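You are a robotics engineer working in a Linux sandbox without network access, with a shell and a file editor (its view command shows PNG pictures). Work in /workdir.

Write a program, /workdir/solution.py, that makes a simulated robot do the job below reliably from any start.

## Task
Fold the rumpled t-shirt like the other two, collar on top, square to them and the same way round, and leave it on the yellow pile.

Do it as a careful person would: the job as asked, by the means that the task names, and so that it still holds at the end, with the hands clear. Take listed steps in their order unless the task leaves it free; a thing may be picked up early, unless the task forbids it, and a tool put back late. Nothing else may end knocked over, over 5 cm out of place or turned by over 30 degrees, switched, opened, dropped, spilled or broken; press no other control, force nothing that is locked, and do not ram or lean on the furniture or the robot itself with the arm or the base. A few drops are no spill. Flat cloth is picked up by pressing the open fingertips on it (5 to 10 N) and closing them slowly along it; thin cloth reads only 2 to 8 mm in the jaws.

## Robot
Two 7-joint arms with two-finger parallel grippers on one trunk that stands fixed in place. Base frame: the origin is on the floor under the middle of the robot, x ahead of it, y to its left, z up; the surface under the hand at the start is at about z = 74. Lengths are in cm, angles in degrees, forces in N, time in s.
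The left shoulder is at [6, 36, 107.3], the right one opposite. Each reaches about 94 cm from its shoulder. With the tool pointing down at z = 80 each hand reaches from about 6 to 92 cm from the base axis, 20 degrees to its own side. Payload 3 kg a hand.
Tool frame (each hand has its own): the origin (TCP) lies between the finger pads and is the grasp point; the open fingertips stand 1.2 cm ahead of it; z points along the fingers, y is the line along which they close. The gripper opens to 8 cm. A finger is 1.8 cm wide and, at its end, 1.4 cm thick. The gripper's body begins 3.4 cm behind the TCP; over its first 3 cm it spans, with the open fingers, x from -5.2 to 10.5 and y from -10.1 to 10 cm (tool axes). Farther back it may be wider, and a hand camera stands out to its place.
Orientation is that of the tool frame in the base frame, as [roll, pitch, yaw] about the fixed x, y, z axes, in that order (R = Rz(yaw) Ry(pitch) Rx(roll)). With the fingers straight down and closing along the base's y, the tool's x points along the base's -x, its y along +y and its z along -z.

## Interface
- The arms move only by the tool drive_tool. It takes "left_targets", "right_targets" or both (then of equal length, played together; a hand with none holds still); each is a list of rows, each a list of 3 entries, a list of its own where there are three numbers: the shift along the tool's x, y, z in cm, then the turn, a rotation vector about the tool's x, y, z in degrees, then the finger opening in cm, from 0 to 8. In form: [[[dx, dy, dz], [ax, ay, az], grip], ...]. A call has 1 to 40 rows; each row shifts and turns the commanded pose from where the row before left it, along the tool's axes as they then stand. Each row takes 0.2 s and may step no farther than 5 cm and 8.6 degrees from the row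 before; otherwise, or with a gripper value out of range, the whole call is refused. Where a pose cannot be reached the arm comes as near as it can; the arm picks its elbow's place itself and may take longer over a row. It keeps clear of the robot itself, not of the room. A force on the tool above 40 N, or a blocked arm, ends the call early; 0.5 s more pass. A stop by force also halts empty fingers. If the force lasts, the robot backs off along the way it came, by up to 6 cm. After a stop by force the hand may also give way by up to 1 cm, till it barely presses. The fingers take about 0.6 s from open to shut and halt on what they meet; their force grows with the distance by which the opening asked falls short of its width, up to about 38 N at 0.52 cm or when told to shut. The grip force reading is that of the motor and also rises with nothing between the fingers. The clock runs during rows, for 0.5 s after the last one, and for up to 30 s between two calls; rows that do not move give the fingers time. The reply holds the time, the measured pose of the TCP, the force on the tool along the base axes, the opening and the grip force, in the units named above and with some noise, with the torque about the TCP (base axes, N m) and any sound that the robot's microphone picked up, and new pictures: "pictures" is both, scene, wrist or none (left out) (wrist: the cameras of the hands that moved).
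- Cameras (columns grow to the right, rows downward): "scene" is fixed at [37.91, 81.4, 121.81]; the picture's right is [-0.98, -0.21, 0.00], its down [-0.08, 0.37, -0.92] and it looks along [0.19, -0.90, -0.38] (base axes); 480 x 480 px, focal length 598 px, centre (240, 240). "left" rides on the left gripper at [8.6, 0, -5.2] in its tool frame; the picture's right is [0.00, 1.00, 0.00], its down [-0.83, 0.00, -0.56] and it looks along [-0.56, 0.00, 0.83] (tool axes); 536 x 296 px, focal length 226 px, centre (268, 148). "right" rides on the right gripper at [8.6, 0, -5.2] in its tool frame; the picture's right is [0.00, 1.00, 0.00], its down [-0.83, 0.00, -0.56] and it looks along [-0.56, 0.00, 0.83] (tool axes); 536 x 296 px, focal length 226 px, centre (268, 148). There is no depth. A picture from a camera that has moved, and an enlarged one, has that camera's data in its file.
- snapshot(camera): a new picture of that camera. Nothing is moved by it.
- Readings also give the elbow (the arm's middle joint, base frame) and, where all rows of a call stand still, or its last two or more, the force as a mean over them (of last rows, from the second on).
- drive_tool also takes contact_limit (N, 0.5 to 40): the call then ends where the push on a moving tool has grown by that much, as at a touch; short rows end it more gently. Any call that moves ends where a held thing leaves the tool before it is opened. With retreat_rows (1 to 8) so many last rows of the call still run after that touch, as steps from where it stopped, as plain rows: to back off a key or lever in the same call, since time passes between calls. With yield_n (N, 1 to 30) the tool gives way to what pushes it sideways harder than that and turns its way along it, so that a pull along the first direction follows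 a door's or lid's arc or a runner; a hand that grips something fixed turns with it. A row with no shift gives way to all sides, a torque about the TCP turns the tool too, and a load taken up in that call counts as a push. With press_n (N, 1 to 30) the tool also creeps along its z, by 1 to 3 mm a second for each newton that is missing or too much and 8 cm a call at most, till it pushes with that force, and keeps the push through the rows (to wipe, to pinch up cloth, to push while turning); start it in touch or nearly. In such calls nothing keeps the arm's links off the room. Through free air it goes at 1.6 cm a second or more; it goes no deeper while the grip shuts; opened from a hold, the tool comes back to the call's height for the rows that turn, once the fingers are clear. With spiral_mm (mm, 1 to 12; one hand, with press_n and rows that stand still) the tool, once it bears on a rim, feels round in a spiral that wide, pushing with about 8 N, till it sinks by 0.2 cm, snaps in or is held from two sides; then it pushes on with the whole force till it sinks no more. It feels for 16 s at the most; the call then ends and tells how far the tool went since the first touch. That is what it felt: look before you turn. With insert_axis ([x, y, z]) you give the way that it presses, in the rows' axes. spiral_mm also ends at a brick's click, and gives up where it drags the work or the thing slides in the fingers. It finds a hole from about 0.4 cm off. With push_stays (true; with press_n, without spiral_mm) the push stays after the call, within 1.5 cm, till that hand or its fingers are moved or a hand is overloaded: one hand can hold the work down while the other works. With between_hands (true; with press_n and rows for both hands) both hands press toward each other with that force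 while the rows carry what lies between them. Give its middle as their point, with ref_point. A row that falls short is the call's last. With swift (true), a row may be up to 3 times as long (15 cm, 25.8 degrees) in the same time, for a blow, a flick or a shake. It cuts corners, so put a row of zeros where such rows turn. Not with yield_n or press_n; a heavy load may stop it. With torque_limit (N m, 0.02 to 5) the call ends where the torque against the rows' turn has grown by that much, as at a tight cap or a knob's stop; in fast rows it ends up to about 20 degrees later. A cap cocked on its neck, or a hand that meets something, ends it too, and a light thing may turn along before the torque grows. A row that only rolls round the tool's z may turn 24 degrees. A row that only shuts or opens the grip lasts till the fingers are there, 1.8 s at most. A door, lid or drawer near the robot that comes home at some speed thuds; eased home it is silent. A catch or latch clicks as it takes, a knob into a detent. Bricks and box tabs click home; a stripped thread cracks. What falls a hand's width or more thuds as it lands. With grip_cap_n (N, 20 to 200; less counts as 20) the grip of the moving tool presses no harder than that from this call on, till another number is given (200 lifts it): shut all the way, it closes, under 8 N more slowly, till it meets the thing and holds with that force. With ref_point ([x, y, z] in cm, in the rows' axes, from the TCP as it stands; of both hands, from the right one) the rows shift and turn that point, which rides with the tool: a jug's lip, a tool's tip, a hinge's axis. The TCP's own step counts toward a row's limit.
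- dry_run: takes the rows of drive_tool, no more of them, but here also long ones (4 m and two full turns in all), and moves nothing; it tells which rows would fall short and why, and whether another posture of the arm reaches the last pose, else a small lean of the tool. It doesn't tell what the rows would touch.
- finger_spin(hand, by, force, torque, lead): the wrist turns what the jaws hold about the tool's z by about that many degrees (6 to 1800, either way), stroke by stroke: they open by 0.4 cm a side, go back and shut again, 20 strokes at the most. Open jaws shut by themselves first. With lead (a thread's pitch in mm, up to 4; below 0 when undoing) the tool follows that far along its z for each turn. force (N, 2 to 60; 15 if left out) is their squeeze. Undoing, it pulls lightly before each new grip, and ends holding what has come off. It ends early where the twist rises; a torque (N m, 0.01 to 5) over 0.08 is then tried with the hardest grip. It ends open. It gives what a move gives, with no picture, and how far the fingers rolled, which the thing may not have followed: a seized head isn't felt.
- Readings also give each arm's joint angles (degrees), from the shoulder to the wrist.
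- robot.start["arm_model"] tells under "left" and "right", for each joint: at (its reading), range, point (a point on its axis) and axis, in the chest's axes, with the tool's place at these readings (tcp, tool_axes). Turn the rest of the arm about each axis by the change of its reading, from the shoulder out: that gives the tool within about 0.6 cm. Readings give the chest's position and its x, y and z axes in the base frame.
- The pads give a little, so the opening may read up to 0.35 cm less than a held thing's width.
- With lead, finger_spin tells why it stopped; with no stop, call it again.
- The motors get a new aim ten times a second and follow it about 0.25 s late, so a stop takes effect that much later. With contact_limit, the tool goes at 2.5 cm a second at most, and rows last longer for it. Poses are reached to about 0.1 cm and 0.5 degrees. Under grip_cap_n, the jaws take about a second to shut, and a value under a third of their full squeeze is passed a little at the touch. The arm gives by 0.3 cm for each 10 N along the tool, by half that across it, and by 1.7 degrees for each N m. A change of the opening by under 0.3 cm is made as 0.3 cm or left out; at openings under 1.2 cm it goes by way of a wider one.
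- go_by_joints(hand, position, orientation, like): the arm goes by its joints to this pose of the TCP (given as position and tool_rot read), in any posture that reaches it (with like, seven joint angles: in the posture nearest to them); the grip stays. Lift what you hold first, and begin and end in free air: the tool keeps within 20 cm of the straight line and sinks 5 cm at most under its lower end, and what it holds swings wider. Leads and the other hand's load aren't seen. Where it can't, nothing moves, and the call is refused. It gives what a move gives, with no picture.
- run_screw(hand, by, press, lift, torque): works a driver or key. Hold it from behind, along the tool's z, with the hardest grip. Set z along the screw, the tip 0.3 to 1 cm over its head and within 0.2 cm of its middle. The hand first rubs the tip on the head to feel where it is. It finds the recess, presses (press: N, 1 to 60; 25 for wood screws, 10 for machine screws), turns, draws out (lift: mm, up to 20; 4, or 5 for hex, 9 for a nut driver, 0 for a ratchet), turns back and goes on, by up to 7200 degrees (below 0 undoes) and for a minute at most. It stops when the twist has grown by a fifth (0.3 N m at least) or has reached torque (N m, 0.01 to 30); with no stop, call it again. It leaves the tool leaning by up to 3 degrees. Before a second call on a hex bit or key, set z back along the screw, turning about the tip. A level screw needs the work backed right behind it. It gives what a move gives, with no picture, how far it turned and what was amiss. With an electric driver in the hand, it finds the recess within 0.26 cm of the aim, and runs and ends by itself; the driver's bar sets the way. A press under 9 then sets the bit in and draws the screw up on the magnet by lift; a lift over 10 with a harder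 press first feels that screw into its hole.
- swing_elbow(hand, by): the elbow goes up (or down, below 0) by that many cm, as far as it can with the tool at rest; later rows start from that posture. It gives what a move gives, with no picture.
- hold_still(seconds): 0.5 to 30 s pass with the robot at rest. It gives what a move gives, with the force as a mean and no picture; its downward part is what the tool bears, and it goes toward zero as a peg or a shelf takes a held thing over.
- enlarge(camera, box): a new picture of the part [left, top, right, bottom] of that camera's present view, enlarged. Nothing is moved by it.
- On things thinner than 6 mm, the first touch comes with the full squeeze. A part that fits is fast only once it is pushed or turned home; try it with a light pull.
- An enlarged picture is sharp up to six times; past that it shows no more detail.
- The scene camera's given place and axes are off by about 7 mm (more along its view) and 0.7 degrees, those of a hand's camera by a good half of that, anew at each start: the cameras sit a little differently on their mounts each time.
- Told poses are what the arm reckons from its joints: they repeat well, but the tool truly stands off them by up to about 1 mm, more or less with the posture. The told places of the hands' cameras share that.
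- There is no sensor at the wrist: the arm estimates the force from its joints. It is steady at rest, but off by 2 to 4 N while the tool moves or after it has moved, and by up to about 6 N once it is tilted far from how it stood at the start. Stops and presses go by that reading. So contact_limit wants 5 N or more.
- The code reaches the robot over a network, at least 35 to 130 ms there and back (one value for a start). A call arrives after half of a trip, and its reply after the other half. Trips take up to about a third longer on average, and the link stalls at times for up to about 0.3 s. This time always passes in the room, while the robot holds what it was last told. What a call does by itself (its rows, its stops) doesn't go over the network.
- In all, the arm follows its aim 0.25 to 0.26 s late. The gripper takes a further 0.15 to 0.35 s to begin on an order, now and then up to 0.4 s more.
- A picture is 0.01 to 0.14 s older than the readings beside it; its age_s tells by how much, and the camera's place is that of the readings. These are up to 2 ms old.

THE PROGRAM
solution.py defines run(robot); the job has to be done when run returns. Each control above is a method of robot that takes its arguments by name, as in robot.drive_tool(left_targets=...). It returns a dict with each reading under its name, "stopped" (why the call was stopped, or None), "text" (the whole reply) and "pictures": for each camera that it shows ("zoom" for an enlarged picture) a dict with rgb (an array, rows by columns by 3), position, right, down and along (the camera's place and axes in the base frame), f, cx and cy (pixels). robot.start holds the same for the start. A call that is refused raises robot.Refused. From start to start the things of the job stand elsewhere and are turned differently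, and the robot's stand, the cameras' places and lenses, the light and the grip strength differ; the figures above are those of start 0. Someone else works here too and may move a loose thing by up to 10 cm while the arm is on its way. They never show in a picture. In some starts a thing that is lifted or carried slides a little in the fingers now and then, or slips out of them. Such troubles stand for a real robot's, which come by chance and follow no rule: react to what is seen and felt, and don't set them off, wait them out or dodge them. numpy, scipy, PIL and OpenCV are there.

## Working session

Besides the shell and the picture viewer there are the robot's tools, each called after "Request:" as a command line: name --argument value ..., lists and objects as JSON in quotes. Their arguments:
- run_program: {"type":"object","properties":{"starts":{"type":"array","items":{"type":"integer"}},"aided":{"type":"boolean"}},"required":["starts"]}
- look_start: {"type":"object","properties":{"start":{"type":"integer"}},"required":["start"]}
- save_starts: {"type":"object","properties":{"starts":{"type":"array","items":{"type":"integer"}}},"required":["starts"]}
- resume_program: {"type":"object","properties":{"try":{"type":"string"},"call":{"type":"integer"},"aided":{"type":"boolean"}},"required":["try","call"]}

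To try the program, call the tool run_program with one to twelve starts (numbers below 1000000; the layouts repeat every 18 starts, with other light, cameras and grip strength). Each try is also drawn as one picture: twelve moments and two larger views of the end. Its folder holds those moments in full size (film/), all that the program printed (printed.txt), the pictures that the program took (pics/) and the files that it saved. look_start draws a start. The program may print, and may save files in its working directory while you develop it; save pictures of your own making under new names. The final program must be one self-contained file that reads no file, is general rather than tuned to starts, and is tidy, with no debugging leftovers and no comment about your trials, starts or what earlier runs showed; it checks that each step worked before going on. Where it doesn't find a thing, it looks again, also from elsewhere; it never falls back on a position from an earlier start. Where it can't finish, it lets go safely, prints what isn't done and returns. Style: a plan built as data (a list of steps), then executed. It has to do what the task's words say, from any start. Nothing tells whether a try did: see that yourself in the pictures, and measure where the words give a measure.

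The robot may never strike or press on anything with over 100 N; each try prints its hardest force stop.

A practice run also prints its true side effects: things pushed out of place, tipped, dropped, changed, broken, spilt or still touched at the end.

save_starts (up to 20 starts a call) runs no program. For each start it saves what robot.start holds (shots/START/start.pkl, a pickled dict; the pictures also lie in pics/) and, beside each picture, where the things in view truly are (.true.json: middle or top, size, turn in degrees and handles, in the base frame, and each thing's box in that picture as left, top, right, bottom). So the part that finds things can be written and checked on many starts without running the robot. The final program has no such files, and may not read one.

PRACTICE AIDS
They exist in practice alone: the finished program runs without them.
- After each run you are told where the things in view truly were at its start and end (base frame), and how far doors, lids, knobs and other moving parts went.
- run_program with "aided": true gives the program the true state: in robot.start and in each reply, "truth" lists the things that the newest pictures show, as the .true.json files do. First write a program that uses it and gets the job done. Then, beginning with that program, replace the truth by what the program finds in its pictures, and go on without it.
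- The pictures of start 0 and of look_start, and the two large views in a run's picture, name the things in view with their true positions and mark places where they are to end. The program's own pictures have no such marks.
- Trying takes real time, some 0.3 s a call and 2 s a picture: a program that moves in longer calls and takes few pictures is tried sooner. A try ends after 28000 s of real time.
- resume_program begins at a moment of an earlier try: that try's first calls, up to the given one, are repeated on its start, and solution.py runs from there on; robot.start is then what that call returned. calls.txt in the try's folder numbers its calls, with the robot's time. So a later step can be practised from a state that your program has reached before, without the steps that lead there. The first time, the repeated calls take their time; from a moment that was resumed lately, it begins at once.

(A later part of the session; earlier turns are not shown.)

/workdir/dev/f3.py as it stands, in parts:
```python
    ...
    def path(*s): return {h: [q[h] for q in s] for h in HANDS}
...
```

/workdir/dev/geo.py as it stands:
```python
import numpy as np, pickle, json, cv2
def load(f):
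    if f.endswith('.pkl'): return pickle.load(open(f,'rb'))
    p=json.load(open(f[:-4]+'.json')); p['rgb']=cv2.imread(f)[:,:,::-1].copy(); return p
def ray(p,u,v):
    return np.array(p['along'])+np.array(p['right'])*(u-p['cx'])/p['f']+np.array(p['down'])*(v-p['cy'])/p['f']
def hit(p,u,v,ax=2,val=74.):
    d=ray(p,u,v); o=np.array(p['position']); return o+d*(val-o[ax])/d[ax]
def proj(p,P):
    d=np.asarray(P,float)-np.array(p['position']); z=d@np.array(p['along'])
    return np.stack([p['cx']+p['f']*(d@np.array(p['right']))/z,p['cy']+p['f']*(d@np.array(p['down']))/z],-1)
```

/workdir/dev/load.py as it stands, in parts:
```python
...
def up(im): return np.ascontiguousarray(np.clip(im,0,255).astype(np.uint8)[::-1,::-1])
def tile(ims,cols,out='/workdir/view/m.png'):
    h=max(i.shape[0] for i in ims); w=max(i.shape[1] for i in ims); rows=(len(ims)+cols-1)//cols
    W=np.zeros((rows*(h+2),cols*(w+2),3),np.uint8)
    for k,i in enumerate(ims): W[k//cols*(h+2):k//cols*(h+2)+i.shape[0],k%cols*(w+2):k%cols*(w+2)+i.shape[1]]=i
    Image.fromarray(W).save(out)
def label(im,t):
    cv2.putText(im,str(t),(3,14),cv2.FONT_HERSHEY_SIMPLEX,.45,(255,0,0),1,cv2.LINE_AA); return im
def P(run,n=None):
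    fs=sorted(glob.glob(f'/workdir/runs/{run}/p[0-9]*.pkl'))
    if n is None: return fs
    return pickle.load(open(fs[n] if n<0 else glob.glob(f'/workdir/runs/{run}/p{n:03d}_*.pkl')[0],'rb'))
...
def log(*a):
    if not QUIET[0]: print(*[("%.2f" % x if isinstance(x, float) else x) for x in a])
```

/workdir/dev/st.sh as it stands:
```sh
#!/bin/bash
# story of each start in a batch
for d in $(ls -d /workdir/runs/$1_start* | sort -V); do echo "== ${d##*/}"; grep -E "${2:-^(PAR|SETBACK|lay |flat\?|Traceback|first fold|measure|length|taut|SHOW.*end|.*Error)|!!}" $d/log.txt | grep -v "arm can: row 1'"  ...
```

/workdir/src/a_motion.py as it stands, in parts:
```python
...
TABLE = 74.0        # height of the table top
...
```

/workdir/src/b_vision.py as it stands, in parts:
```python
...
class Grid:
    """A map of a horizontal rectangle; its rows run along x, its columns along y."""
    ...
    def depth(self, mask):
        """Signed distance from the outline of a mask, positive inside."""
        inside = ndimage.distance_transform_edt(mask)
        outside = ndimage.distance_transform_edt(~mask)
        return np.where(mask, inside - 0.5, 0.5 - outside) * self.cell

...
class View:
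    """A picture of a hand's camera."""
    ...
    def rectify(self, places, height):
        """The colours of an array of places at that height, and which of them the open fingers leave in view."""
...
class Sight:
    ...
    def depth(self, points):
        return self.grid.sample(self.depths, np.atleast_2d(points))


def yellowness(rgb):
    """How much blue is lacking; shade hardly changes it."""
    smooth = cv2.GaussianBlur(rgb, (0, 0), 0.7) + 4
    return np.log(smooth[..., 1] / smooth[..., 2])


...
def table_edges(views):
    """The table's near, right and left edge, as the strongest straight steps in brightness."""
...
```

```bash
cd /workdir; W=130 dev/st.sh 035 '^(PAR|SETBACK|lay |flat\?|ready|Traceback|first fold|measure|length|SHOW.*end|PAT|.*Error)' | sed -E 's/ to \[.*//; s/.until.*lean/lean/' | awk '/^length/{printf "%s ",$2; n=1; next} {if(n){print ""; n=0}; print}'
```

```text
== 035_start54
PAR {lean': 0}
37.5 47.7 47.2 49.5 
lay [1. 0.]  turn -24.2
lay [-1.  0.]  turn -3.5
flat? [ 58.8  78.6 100. ] [47.8 45.1]
lay [-1.  0.]  turn 0.0
flat? [100. 100. 100.] [57.7 14.6]
ready? [1.9 1.1] -4.1 tips [ 4.7 -4.9] neck [([42.5, -0.1])] short [-7.3, -0.3]
first fold [-0.6 -0.4  0.   0.   0.2  0.2  0.  -0.2 -0.3 -0.4 -0.5] other side -15.2
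measure -4.1 [44.5 18.9] width 17.8 sides [-0.3 -1.1] [1.4 0.7]
measure -5.1 [23.1 18.8] width 17.8 sides [-0.1 -0.8] [0.2 0.8]
SHOW #183 end left, near, right, near [0.3 1.8 0.6 1.4] [([ 5. , -0.3]), ([ 5.5, -1.5])] [4.4 0. ]
PAT 3 0 1.2
PAT -7 0 0.9
PAT 3 0 1.3
== 035_start55
PAR {lean': 0}
37.5 48.5 
lay [1. 0.]  turn -27.7
lay [-1.  0.]  turn 0.4
flat? [100. 100. 100.] [59.4 81.2]
ready? [-0.9  0.1] -0.8 tips [ 2.8 -7.2] neck [([41.7,  0. ])] short [-9.5, -0.4]
first fold [-0.3 -0.3 -0.2 -0.2 -0.3 -0.5 -0.9 -1.  -1.2 -1.2 -1.3] other side -15.3
measure -1.7 [46.7 17.9] width 17.3 sides [-0.3 -0.7] [0.4 0.3]
measure -2.6 [24.2 18. ] width 17.5 sides [-0.2 -0.4] [0.3 0.2]
SHOW #147 end left, near, right, near [0.7 1.1 0.2 1.5] [([ 5.8, -1.6]), ([ 5.3, -2.4])] [4.4 0. ]
PAT 3 0 1.1
PAT -7 0 1.0
PAT 3 0 1.1
== 035_start56
PAR {lean': 15}
36.7 49.5 
lay [1. 0.]  turn -27.1
lay [-1.  0.]  turn -1.3
flat? [ 97.1  88.1 100. ] [64.7 19.6]
ready? [-0.1 -1. ] -3.7 tips [ 4.7 -4.6] neck [([43. ,  0.2])] short [-0.5, -1.8]
first fold [-0.1 -0.  -0.1 -0.3 -0.5 -0.6 -0.6 -0.8 -0.9 -1.  -1. ] other side -15.1
measure -5.1 [44.8 21. ] width 18.4 sides [-0.1 -0.4] [0.4 2.4]
measure -6.5 [23.  20.4] width 19.2 sides [-0.1 -0.3] [0.2 1. ]
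SHOW #150 end left, near, right, near [1.4 1.2 1.1 1.4] [([ 4.9, -1.9]), ([ 4.9, -2.4])] [4.6 0. ]
PAT 3 0 1.1
PAT -7 0 0.9
PAT 3 0 1.1
== 035_start57
PAR {lean': 15}
32.5 
SETBACK #18 Setback('the right hand does not hold the shirt')
SETBACK #30 Setback('the left hand does not hold the shirt')
SETBACK #39 Setback('the fingers met nothing')
SETBACK #47 Setback('a move did not arrive: out of reach')
SETBACK #55 Setback('a move did not arrive: out of reach')
SETBACK #63 Setback('a move did not arrive: out of reach')
SETBACK #71 Setback('a move did not arrive: out of reach')
== 035_start58
PAR {lean': 15}
36.2 46.5 48.7 
SETBACK #44 Undone('the shirt offers no good hold')
47.5 49.2 
lay [1. 0.]  turn -28.8
lay [-1.  0.]  turn 7.6
SETBACK #102 Setback('a move did not arrive: out of reach')
SETBACK #111 Undone('the shirt offers no good hold')
42.2 45.7 45.0 45.7 46.2 
== 035_start60
PAR {lean': 0}
36.7 49.0 
lay [0. 1.]  turn -18.1
lay [-1.  0.]  turn -86.1
flat? [100. 100. 100.] [23.  26.5]
ready? [-0.7 -0.6] -2.0 tips [ 4.  -4.7] neck [([40.9, -1.1])] short [-14.0, -2.3]
first fold [ 0.5  0.6  0.5  0.4  0.3  0.3  0.2  0.1 -0.   0.1  0.2] other side -15.1
measure -1.4 [40.8 19.6] width 17.9 sides [-0.1 -0.4] [0.2 0.7]
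measure 0.0 [19.  19.6] width 18.2 sides [-0.2 -0.2] [0.  0.6]
SHOW #152 end left, near, right, near [0.5 1.1 0.4 1. ] [([ 4.6, -0.1]), ([ 4.9, -0.4])] [4.4 0. ]
PAT 3 0 1.0
PAT -7 0 0.9
PAT 3 0 1.1
== 035_start61
PAR {lean': 0}
37.0 49.7 
lay [1. 0.]  turn -31.2
lay [-1.  0.]  turn -4.9
flat? [100. 100. 100.] [69.6 26.9]
ready? [-0.1  1.1] -0.9 tips [ 4.4 -6. ] neck [([41.5, -0.2])] short [-6.7, -0.2]
first fold [0.1 0.1 0.2 0.2 0.3 0.3 0.4 0.2 0.3 0.3 0.1] other side -15.1
measure -1.2 [44.5 19.3] width 18.6 sides [-0.2 -0.2] [0.8 0.3]
measure -0.9 [23.5 19.1] width 18.7 sides [-0.1 -0.2] [0.1 0.2]
SHOW #145 end left, near, right, near [0.5 1.3 1.  1.3] [([ 4.7, -1.3]), ([ 4.6, -1.6])] [4.4 0. ]
PAT 3 0 1.0
PAT -7 0 0.9
PAT 3 0 0.9
== 035_start63
PAR {lean': 15}
SETBACK #13 Setback('a move did not arrive: row 9 (left hand): the held thing left the tool')
34.2 51.0 
lay [1. 0.]  turn -34.7
lay [-1.  0.]  turn -5.4
flat? [100. 100. 100.] [57.3 73.6]
ready? [0.3 0.3] -1.7 tips [ 3.5 -6.5] neck [([42.5, -0.2])] short [-0.2, -0.0]
first fold [-0.7 -0.8 -0.7 -0.8 -0.9 -0.8 -0.9 -1.  -1.  -1.1 -1. ] other side -15.4
measure -1.1 [44.1 17.8] width 17.4 sides [-0.2 -0.3] [0.3 0.2]
SETBACK #118 Undone('the shirt lies out of reach')
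50.7 49.0 
== 035_start64
PAR {lean': 15}
36.7 49.5 
SETBACK #35 Undone('the shirt offers no good hold')
46.2 44.2 48.0 47.7 47.7 
lay [-1.  0.]  turn -1.6
flat? [100. 100.   0.] [55.7 69.9]
lay [-1.  0.]  turn 0.4
flat? [100.   97.6   0. ] [54.7 33.8]
lay [1. 0.]  turn 0.2
lay [-1.  0.]  turn 2.0
flat? [94.1 85.7 65.4] [28.6 38.1]
lay [-1.  0.]  turn 3.0
flat? [ 91.2  97.6 100. ] [27.  43.2]
ready? [ 1. -0.] 1.7 tips [ 5.6 -4.6] neck [([42.5,  0.7])] short [-4.7, -4.0]
first fold [-1.9 -1.2 -0.7 -0.4 -0.5 -0.3 -0.6 -0.7 -0.8 -0.9 -1. ] other side -15.6
measure 4.1 [44.6 18.6] width 17.7 sides [-0.6 -0.3] [1.6 0.3]
measure 2.3 [23.1 18.3] width 17.6 sides [-0.2 -0.1] [0.5 0.4]
== 035_start68
PAR {lean': 15}
35.2 47.7 47.0 49.7 
SETBACK #57 Undone('the shirt offers no good hold')
39.0 40.2 43.0 47.7 47.0 
lay [1. 0.]  turn -28.6
lay [-1.  0.]  turn -1.7
flat? [100.  100.   65.4] [21.4 19. ]
SETBACK #154 Undone('time')
== 035_start69
PAR {lean': 0}
37.5 46.7 50.5 
lay [1. 0.]  turn -32.3
lay [-1.  0.]  turn -4.1
flat? [100. 100. 100.] [30.  24.9]
ready? [ 0.  -0.6] 1.1 tips [  4.1 -12.3] neck [([40.2, -0.6])] short [-0.1, -0.0]
first fold [ 0.1  0.  -0.  -0.1 -0.1  0.  -0.3 -0.1 -0.4 -0.4 -0.5] other side -15.2
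measure 0.4 [39.4 18.8] width 18.4 sides [-0.1 -0.5] [0.2 0.2]
measure 0.0 [18.6 19.6] width 19.0 sides [-0.2 -0.4] [0.  0.4]
SHOW #155 end left, near, right, near [1.5 1.8 0.2 1.8] [([6.4, 0.5]), ([6.4, 0.8])] [4.6 0.2]
PAT 3 0 1.2
PAT -7 0 0.9
PAT 3 0 1.2
== 035_start71
PAR {lean': 15}
37.5 48.0 52.2 
lay [1. 0.]  turn -23.7
lay [-1.  0.]  turn -9.6
flat? [ 97.  50. 100.] [50.9  0. ]
lay [-1.  0.]  turn 0.9
flat? [ 97.1  59.5 100. ] [14.2  2.4]
lay [ 0. -1.]  turn 99.6
lay [1. 0.]  turn -64.5
lay [-1.  0.]  turn 92.1
flat? [100. 100. 100.] [27.6 32.2]
ready? [-0.2  0.8] 3.1 tips [4.3 3.4] neck [([39.7, -0.8])] short [-0.0, -0.4]
first fold [ 0.   0.1  0.2  0.   0.1 -0.1 -0.3 -0.2 -0.4 -0.6 -0.5] other side -15.5
measure 2.9 [38.9 18.3] width 18.0 sides [-0.1 -0.4] [0.5 0.2]
measure 0.0 [18.  19.2] width 18.7 sides [-0.1 -0.2] [0.3 0.4]
```

```bash
cd /workdir; grep -vE "TRUE" runs/035_start57/log.txt | cut -c1-210 | head -50; python3 dev/ends.py 035 2>&1 | cut -c1-250
```

```text
PAR {'until': 260, 'no_retry': True, 'lean': 15}
STEP find the shirt and the pile #0 0.00
PILE #5
collar 0.9996088 [4.4 0.2]
pile [ 56.9 -66.8] 26.57 [21.7 18.3] [4.4 0.2]
survey 23.60 -91.40 81.40 [ 56.9 -66.8] 26.57 [21.7 18.3] [66.6 -6.9] bench [70.6 -0.3]
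STEP spread the shirt #5 4.80
SHOW #7 pick
   touch #9 t 13.20 l [61.73, -3.28, 76.76] Fz4.7 w3.6 g0.2 r [60.97, -39.87, 95.16] Fz0.4 w7.99 g0.0
   hold #10 t 16.20 l [61.71, -3.24, 77.88] Fz1.7 w0.36 g29.0 r [60.99, -39.87, 95.16] Fz0.2 w7.99 g0.1
   hold #12 t 20.00 l [46.03, 5.99, 127.02] Fz2.1 w0.36 g29.1 r [41.96, -38.02, 98.0] Fz0.5 w7.99 g0.0
length 32.50
   hold #14 t 24.10 l [45.97, 28.95, 83.03] Fz0.4 w0.36 g29.1 r [46.12, -8.14, 94.0] Fz0.3 w7.99 g0.1
LOW #15
   touch #17 t 28.10 l [46.03, 28.95, 83.08] Fz0.7 w0.36 g29.3 r [48.54, 11.37, 75.24] Fz-0.2 w3.6 g0.0
   hold #18 t 30.60 l [46.04, 28.96, 83.07] Fz0.5 w0.36 g29.2 r [48.51, 11.32, 76.82] Fz-0.5 w0.0 g22.1
SETBACK #18 Setback('the right hand does not hold the shirt')
STEP spread the shirt #23 37.00
SHOW #27 pick
   !! #29 ['stopped in row 10 (left hand): the force on the tool passed its limit at 40 N (the readings are from after the stop); the commanded pose is now the measured one']
   touch #29 t 46.50 l [36.59, 12.1, 75.27] Fz2.8 w3.6 g0.3 r [60.79, -40.07, 94.85] Fz-0.8 w7.99 g0.0
   hold #30 t 48.90 l [36.61, 12.13, 76.79] Fz1.4 w0.0 g22.4 r [60.79, -40.08, 94.85] Fz-0.5 w7.99 g0.0
SETBACK #30 Setback('the left hand does not hold the shirt')
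STEP spread the shirt #34 53.30
SHOW #37 pick
SETBACK #39 Setback('the fingers met nothing')
   !! #43 ["left hand out of reach, approached as far as the arm can: row 2 (row 2: the arm would meet the robot's body; short by 1.4 cm and 0.0 degrees)"]
STEP spread the shirt #43 66.10
   !! #44 ['left hand out of reach, approached as far as the arm can: row 1 (row 1: joint 4 at its end (1 is at the shoulder); short by 9.6 cm and 15.0 degrees)']
   !! #45 ['left hand out of reach, approached as far as the arm can: row 1 (row 1: joint 4 at its end (1 is at the shoulder); short by 4.1 cm and 5.0 degrees)']
   !! #47 ['left hand out of reach, approached as far as the arm can: row 1 (row 1: joint 4 at its end (1 is at the shoulder); short by 4.1 cm and 5.0 degrees)']
SETBACK #47 Setback('a move did not arrive: out of reach')
   !! #48 ["left hand out of reach, approached as far as the arm can: row 1 (row 1: the arm would meet the robot's body; short by 0.4 cm and 0.0 degrees)"]
   !! #51 ['left hand out of reach, approached as far as the arm can: row 1 (row 1: joint 4 at its end (1 is at the shoulder); short by 3.4 cm and 0.0 degrees)']
STEP spread the shirt #51 74.20
   !! #52 ['left hand out of reach, approached as far as the arm can: row 1 (row 1: joint 4 at its end (1 is at the shoulder); short by 9.5 cm and 14.0 degrees)']
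   !! #53 ['left hand out of reach, approached as far as the arm can: row 1 (row 1: joint 4 at its end (1 is at the shoulder); short by 4.8 cm and 6.0 degrees)']
   !! #55 ['left hand out of reach, approached as far as the arm can: row 1 (row 1: joint 4 at its end (1 is at the shoulder); short by 4.8 cm and 6.0 degrees)']
SETBACK #55 Setback('a move did not arrive: out of reach')
   !! #56 ["left hand out of reach, approached as far as the arm can: row 1 (row 1: the arm would meet the robot's body; short by 0.5 cm and 0.0 degrees)"]
   !! #59 ['left hand out of reach, approached as far as the arm can: row 1 (row 1: joint 4 at its end (1 is at the shoulder); short by 3.4 cm and 0.0 degrees)']
STEP spread the shirt #59 82.10
   !! #60 ['left hand out of reach, approached as far as the arm can: row 1 (row 1: joint 4 at its end (1 is at the shoulder); short by 9.5 cm and 14.0 degrees)']
   !! #61 ['left hand out of reach, approached as far as the arm can: row 1 (row 1: joint 4 at its end (1 is at the shoulder); short by 4.8 cm and 6.0 degrees)']
   !! #63 ['left hand out of reach, approached as far as the arm can: row 1 (row 1: joint 4 at its end (1 is at the shoulder); short by 4.8 cm and 6.0 degrees)']
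SETBACK #63 Setback('a move did not arrive: out of reach')
   !! #64 ["left hand out of reach, approached as far as the arm can: row 1 (row 1: the arm would meet the robot's body; short by 0.5 cm and 0.0 degrees)"]
   !! #67 ['left hand out of reach, approached as far as the arm can: row 1 (row 1: joint 4 at its end (1 is at the shoulder); short by 3.4 cm and 0.0 degrees)']
STEP spread the shirt #67 90.20
   !! #68 ['left hand out of reach, approached as far as the arm can: row 1 (row 1: joint 4 at its end (1 is at the shoulder); short by 9.5 cm and 14.0 degrees)']
start54 corners [[-10.8, -9.4], [-12.0, 8.7], [10.2, -7.8], [8.2, 8.2]] neck [10.7 -0.1] hem [[3.3, 6.0], [4.7, -2.4]] top 82.4
start55 corners [[-10.6, -8.4], [-10.8, 8.3], [11.0, -8.8], [11.3, 7.9]] neck [12.  -1.9] hem [[4.6, 3.9], [4.7, -4.9]] top 82.4
start56 corners [[-10.5, -9.8], [-11.3, 9.1], [11.9, -8.1], [9.0, 8.8]] neck [11.6 -2.7] hem [[3.9, 2.6], [4.3, -7.0]] top 81.7
start60 corners [[-11.3, -8.0], [-11.1, 9.5], [8.7, -6.7], [8.4, 10.2]] neck [9.5 0.1] hem [[4.9, 7.1], [5.3, -3.2]] top 82.7
start61 corners [[-11.1, -9.0], [-11.6, 8.9], [8.9, -10.4], [9.3, 8.2]] neck [10.6 -1.7] hem [[3.4, 5.4], [4.8, -6.9]] top 82.3
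start69 corners [[-10.3, -9.0], [-11.3, 9.4], [10.6, -4.8], [9.9, 9.8]] neck [9.4 0.7] hem [[3.2, 8.4], [3.2, -4.5]] top 82.6
```

View /workdir/view/m.png

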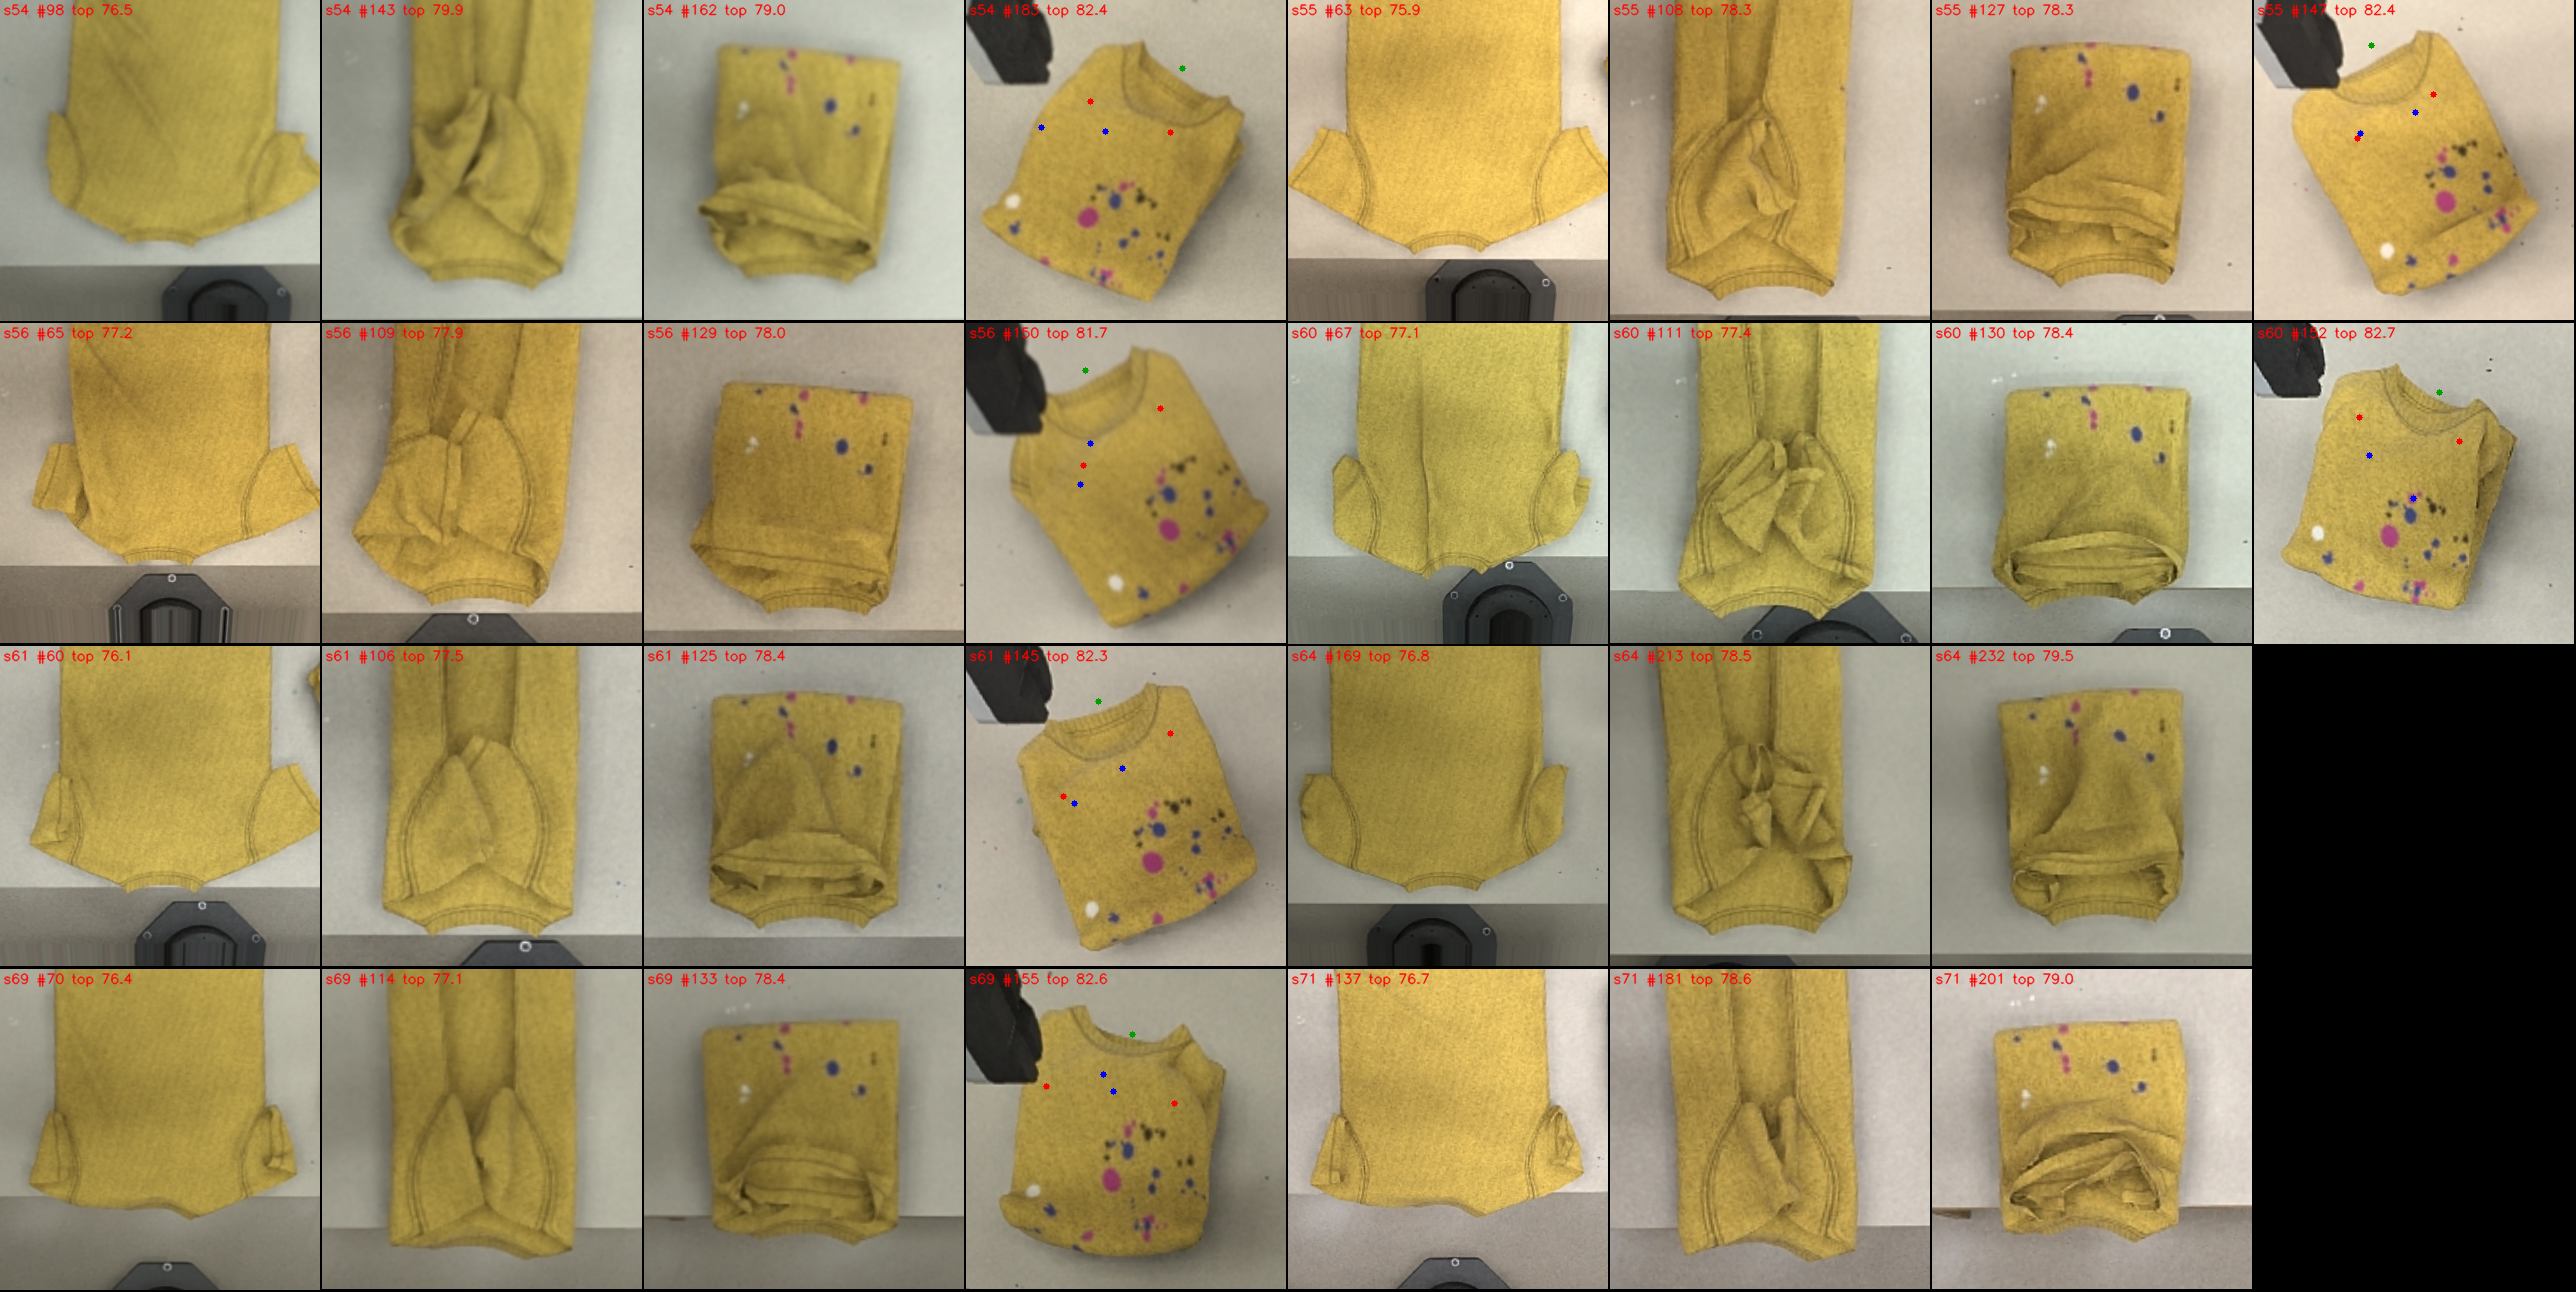

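```bash
cd /workdir
cat > dev/edges.py <<'EOF'
# edges.py RUN_start... : survey pictures as maps
exec(open('/workdir/dev/load.py').read()); ims=[]
for r in sys.argv[1:]:
    G=Grid((10,-125),(95,95),.4)
    for n in (2,3):
        p=P(r,n); rgb,seen=View(p).rectify(G.xy,TABLE); ims.append(label(up(rgb*seen[...,None]),r))
    ims.append(cv2.resize(pickle.load(open(P(r)[0],'rb'))['rgb'],(384,212)))
tile(ims,3)
EOF
python3 dev/edges.py 035_start57 034_start39 033_start3 035_start68 035_start69
```

```text
Traceback (most recent call last):
  File "/workdir/dev/edges.py", line 6, in <module>
    p=P(r,n); rgb,seen=View(p).rectify(G.xy,TABLE); ims.append(label(up(rgb*seen[...,None]),r))
  File "<string>", line 20, in P
IndexError: list index out of range
```

View /workdir/view/m.png

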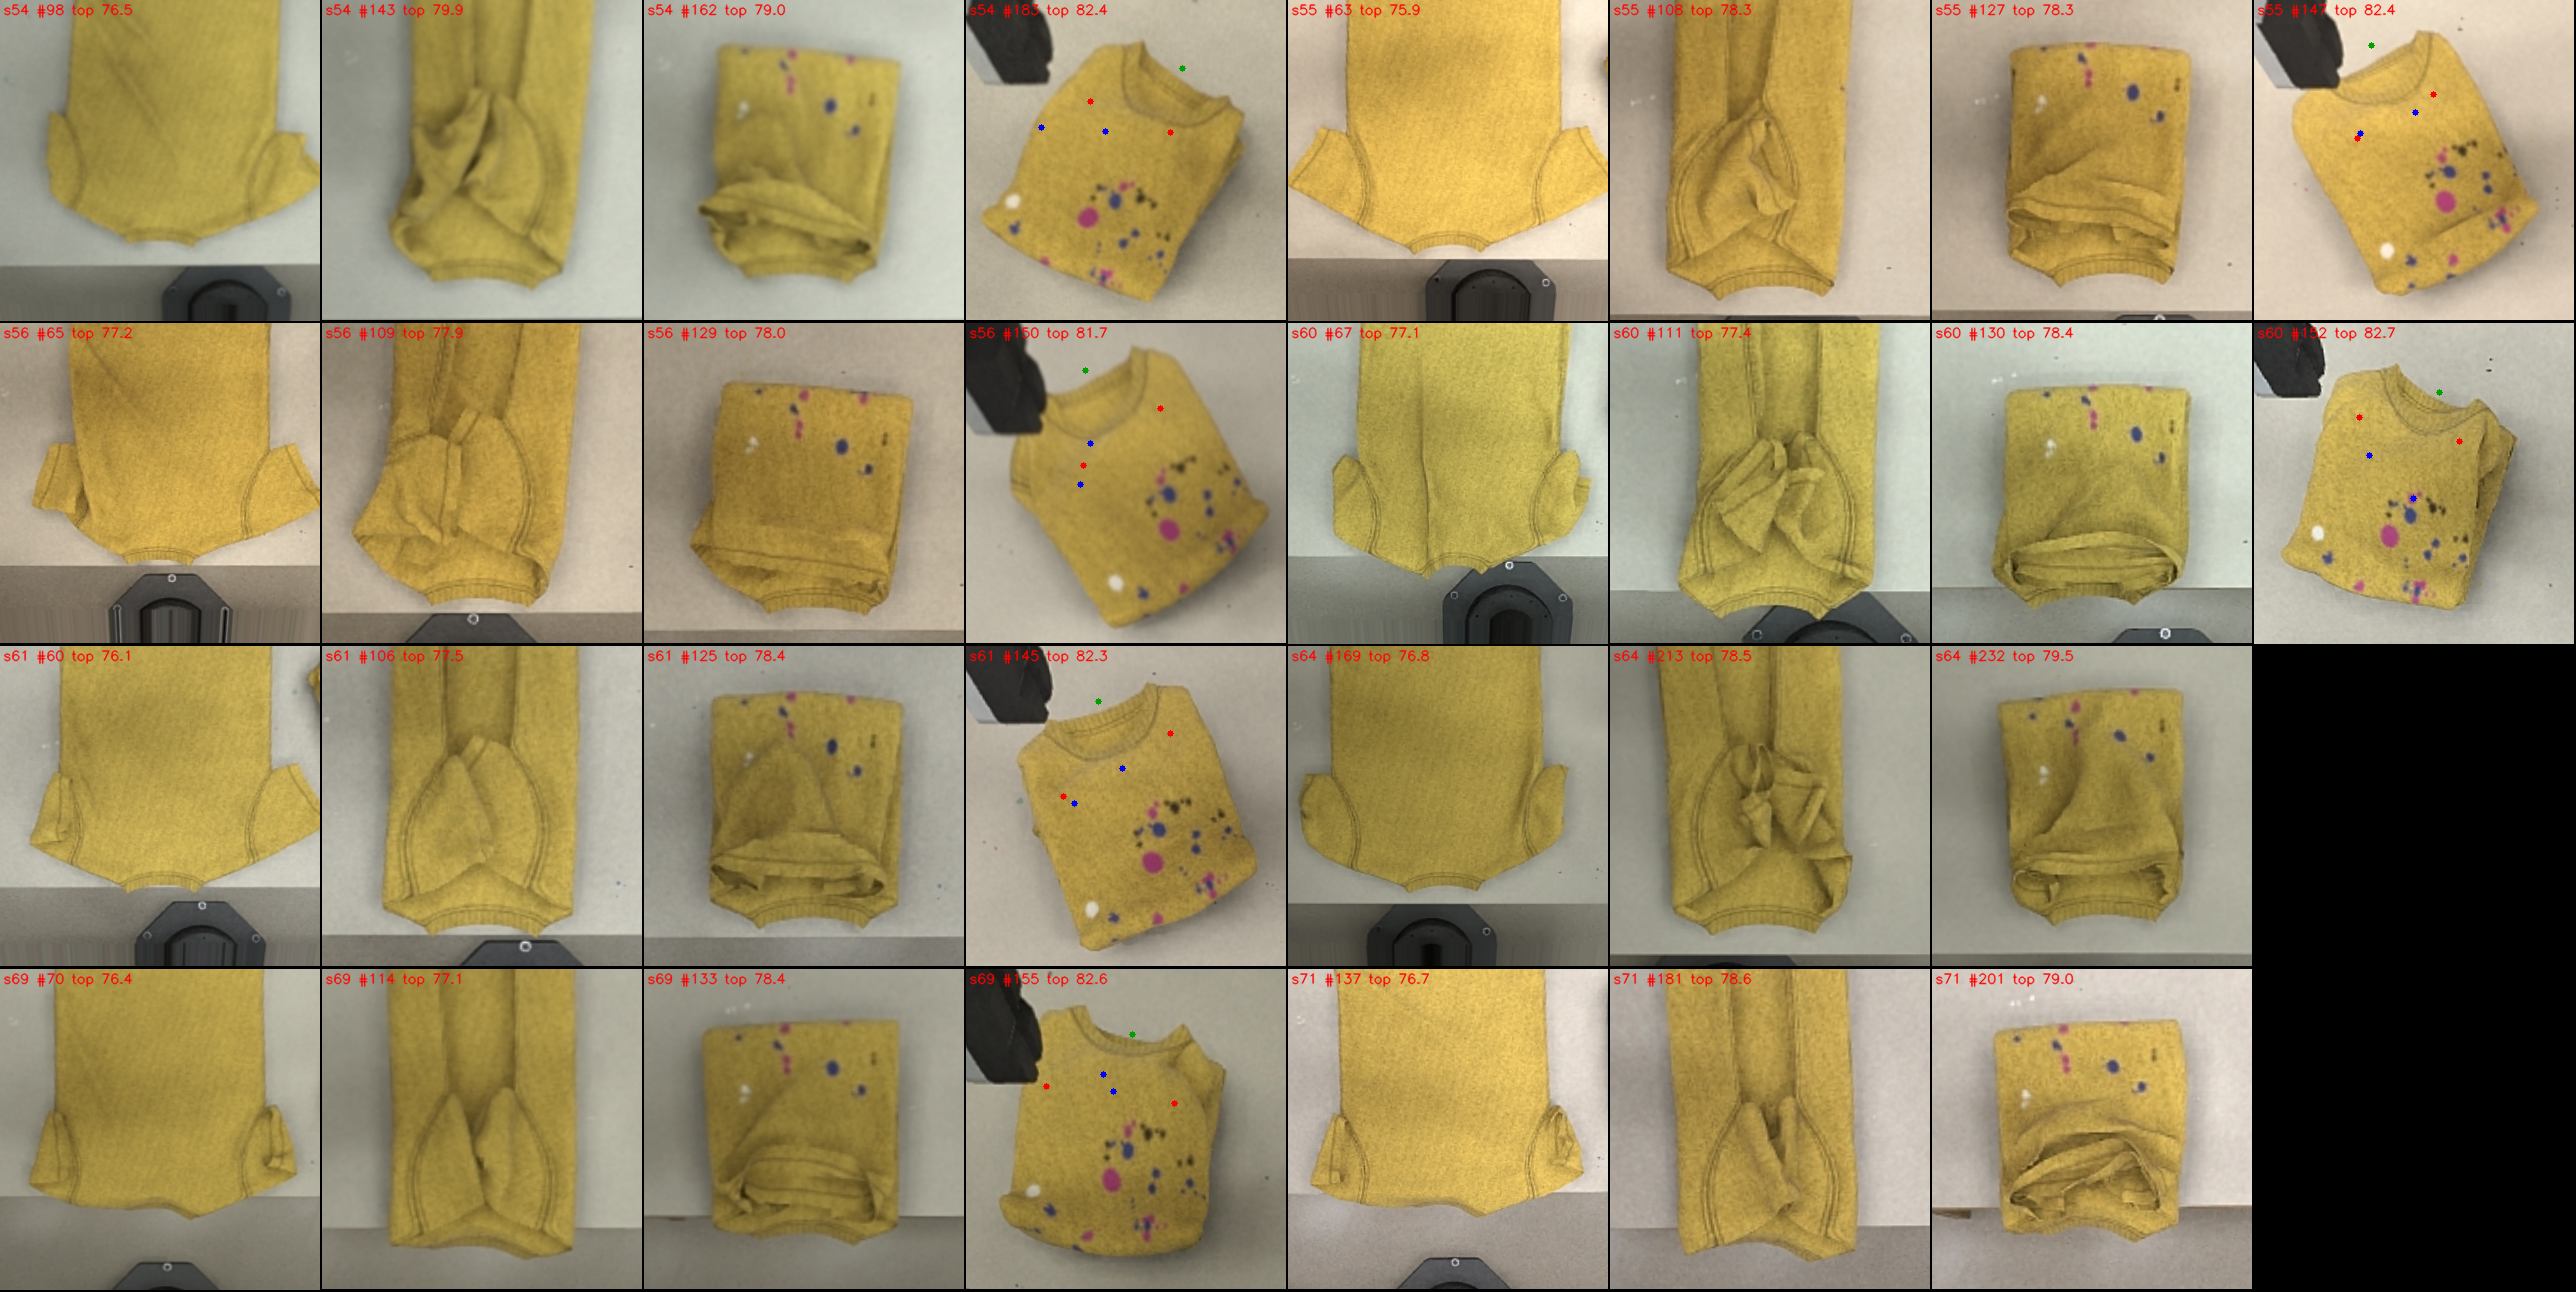

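```bash
cd /workdir; cat > dev/edges.py <<'EOF'
# edges.py RUN_start... : survey pictures as maps
exec(open('/workdir/dev/load.py').read()); ims=[]
for r in sys.argv[1:]:
    G=Grid((10,-125),(95,95),.4)
    for f in P(r)[:2]:
        p=pickle.load(open(f,'rb')); rgb,seen=View(p).rectify(G.xy,TABLE); ims.append(label(up(rgb*seen[...,None]),r+f[-14:]))
    ims.append(cv2.resize(pickle.load(open(P(r)[0],'rb'))['rgb'],(384,212)))
tile(ims,3)
EOF
python3 dev/edges.py 035_start57 034_start39 033_start3 035_start68 035_start69 && echo ok
```

```text
ok
```

View /workdir/view/m.png

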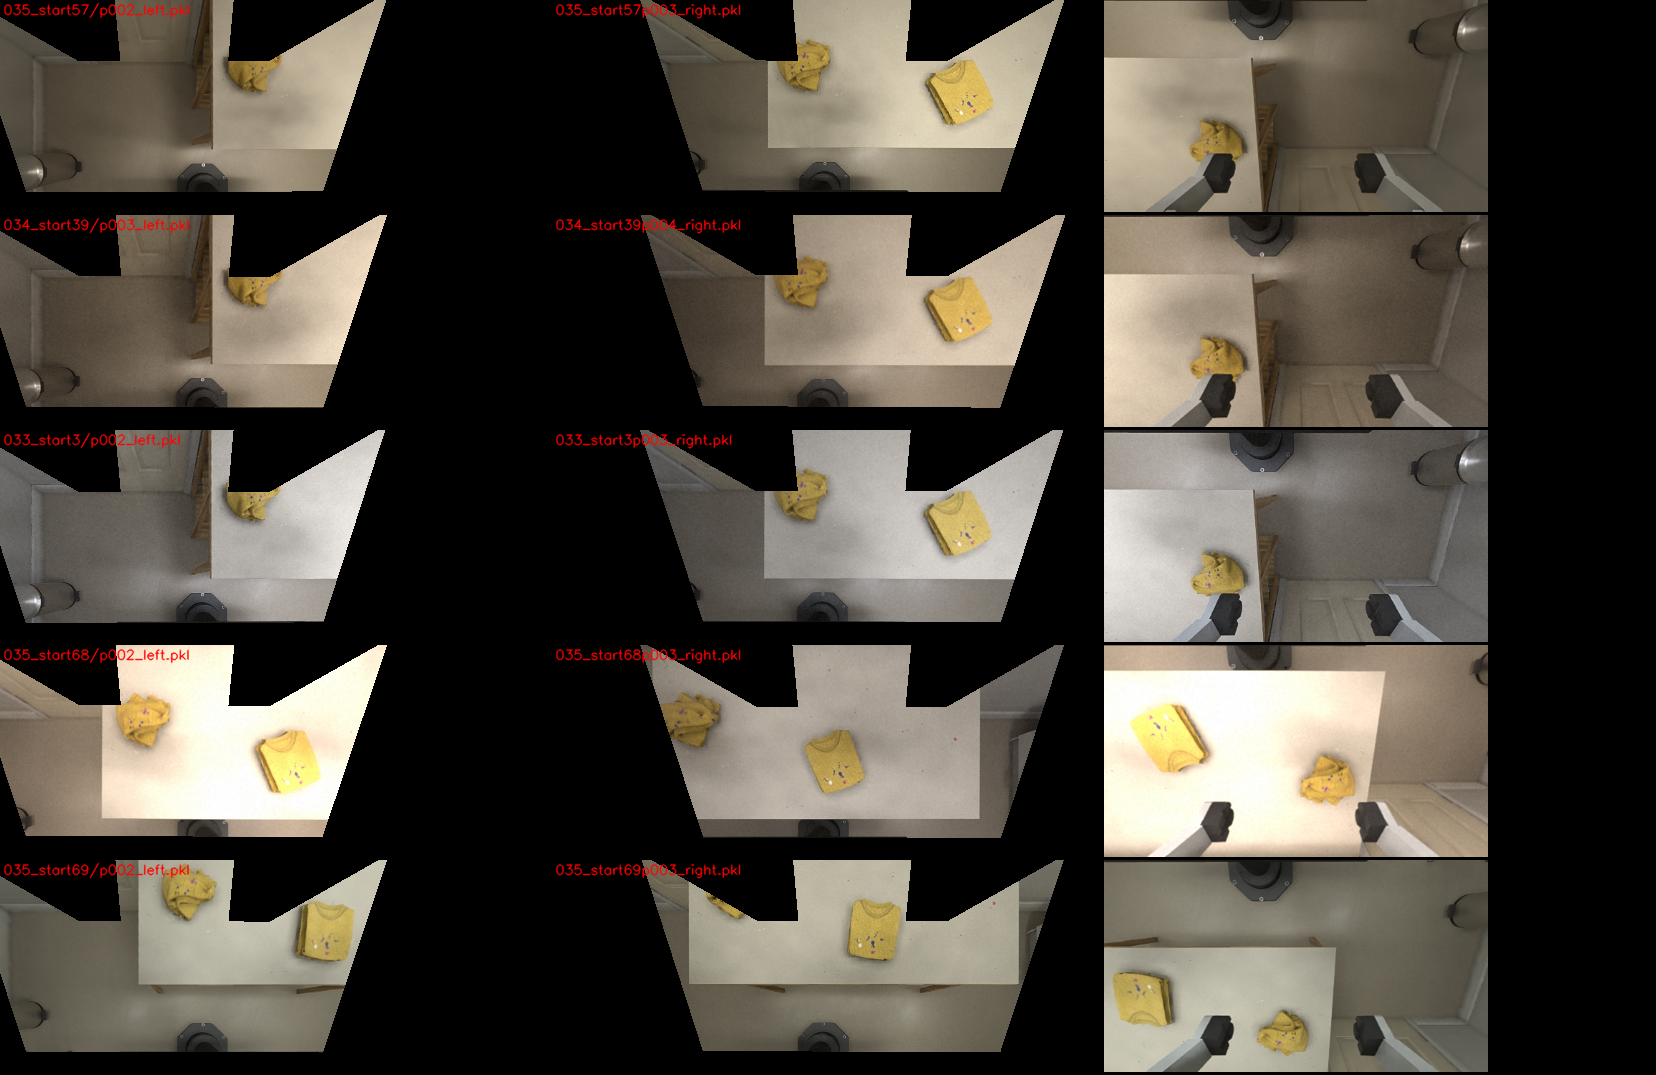

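```bash
cd /workdir; cat > dev/t8.py <<'EOF'
exec(open('/workdir/dev/load.py').read()); QUIET[0]=1
def surveys():
    for d in sorted(glob.glob('/workdir/runs/0*_start*')):
        r=os.path.basename(d); fs=P(r)[:2]
        if int(r[:3])<27 or len(fs)<2 or 'left' not in fs[0] or 'right' not in fs[1]: continue
        ps=[pickle.load(open(f,'rb')) for f in fs]
        if abs(ps[0]['state']['left_position'][2]-124)>1 or abs(ps[0]['state']['left_position'][0]-42)>1: continue
        yield r,int(r.split('start')[1])%18,[View(p) for p in ps]
def profiles(views,clip=0.012):
    grid=Grid((16,-125),(80,95),0.4); out=[]
    for view in views:
        rgb,seen=view.rectify(grid.xy,TABLE)
        light=np.log(rgb.mean(2)+8)
        cloth=yellowness(rgb)>np.median(yellowness(rgb)[seen])+0.35
        seen=ndimage.binary_erosion(seen,iterations=4)&(grid.depth(cloth)<-3.5)
        res=[]
        for axis in (0,1):
            sig=lambda s:(s,4) if axis==0 else (4,s)
            order=(1,0) if axis==0 else (0,1)
            g=ndimage.gaussian_filter(light,sig(1.0),order=order)
            g=g-ndimage.median_filter(g,size=(15,1) if axis==0 else (1,15))
            res.append(np.where(seen,np.clip(g/clip,0 if axis==0 else -1,1),0))
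        out.append(res)
    return grid,out
if __name__=='__main__':
    rows=[]
    for r,l,views in surveys():
        grid,out=profiles(views); xs=grid.xy[:,0,0]
        prof=sum(ndimage.maximum_filter1d((o[0]**2).sum(1)*.4,3) for o in out)*(np.abs(xs-39)<18)
        i=np.argmax(prof); second=prof[np.abs(xs-xs[i])>2.5].max()
        rows.append((l,r,xs[i],prof[i],second,table_edges(views)))
    for l in range(18):
        R=[x for x in rows if x[0]==l]
        if R: print(l,len(R),'near',sorted({round(float(x[2]),1) for x in R}),'best>= %.0f'%min(x[3] for x in R),'second<= %.0f'%max(x[4] for x in R),'old left',sorted({round(float(x[5][2])) for x in R}),'right',sorted({round(float(x[5][1])) for x in R}))
EOF
time python3 dev/t8.py
```

```text
0 6 near [29.6, 30.0] best>= 209 second<= 70 old left [44, 45] right [-88, -87, -86]
1 4 near [30.0] best>= 211 second<= 104 old left [54] right [-77, -76]
2 4 near [34.4, 34.8] best>= 214 second<= 116 old left [39, 40] right [-93, -90]
3 5 near [35.2, 35.6] best>= 160 second<= 119 old left [10, 11, 81] right [-95, -91]
4 3 near [39.2, 39.6] best>= 217 second<= 101 old left [44, 45] right [-88, -87]
5 5 near [25.2, 26.0, 26.4] best>= 209 second<= 28 old left [39] right [-91, -90]
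6 3 near [30.0, 30.4] best>= 212 second<= 88 old left [53, 54] right [-77, -76]
7 5 near [34.4, 34.8, 35.2] best>= 214 second<= 91 old left [58, 59] right [-73, -71]
8 5 near [40.4, 40.8] best>= 215 second<= 82 old left [49] right [-82, -81]
9 4 near [40.0] best>= 215 second<= 107 old left [44] right [-88, -87]
10 7 near [29.6, 30.0, 30.4] best>= 199 second<= 114 old left [34, 35] right [-93]
11 3 near [44.8, 45.2] best>= 195 second<= 117 old left [49, 50] right [-81]
12 2 near [34.8, 35.2] best>= 215 second<= 101 old left [49] right [-81]
13 3 near [40.0, 40.4] best>= 215 second<= 56 old left [45] right [-24, -23]
14 5 near [24.8, 25.2] best>= 207 second<= 20 old left [53, 54, 55] right [-77, -76]
15 7 near [44.8, 45.2, 45.6] best>= 198 second<= 109 old left [39] right [-93, -92, -91]
16 3 near [29.6, 30.4] best>= 205 second<= 105 old left [39, 40] right [-92]
17 3 near [45.2] best>= 197 second<= 105 old left [39, 40] right [-92, -91]
real	0m17.111s
user	0m15.462s
sys	0m1.356s
```

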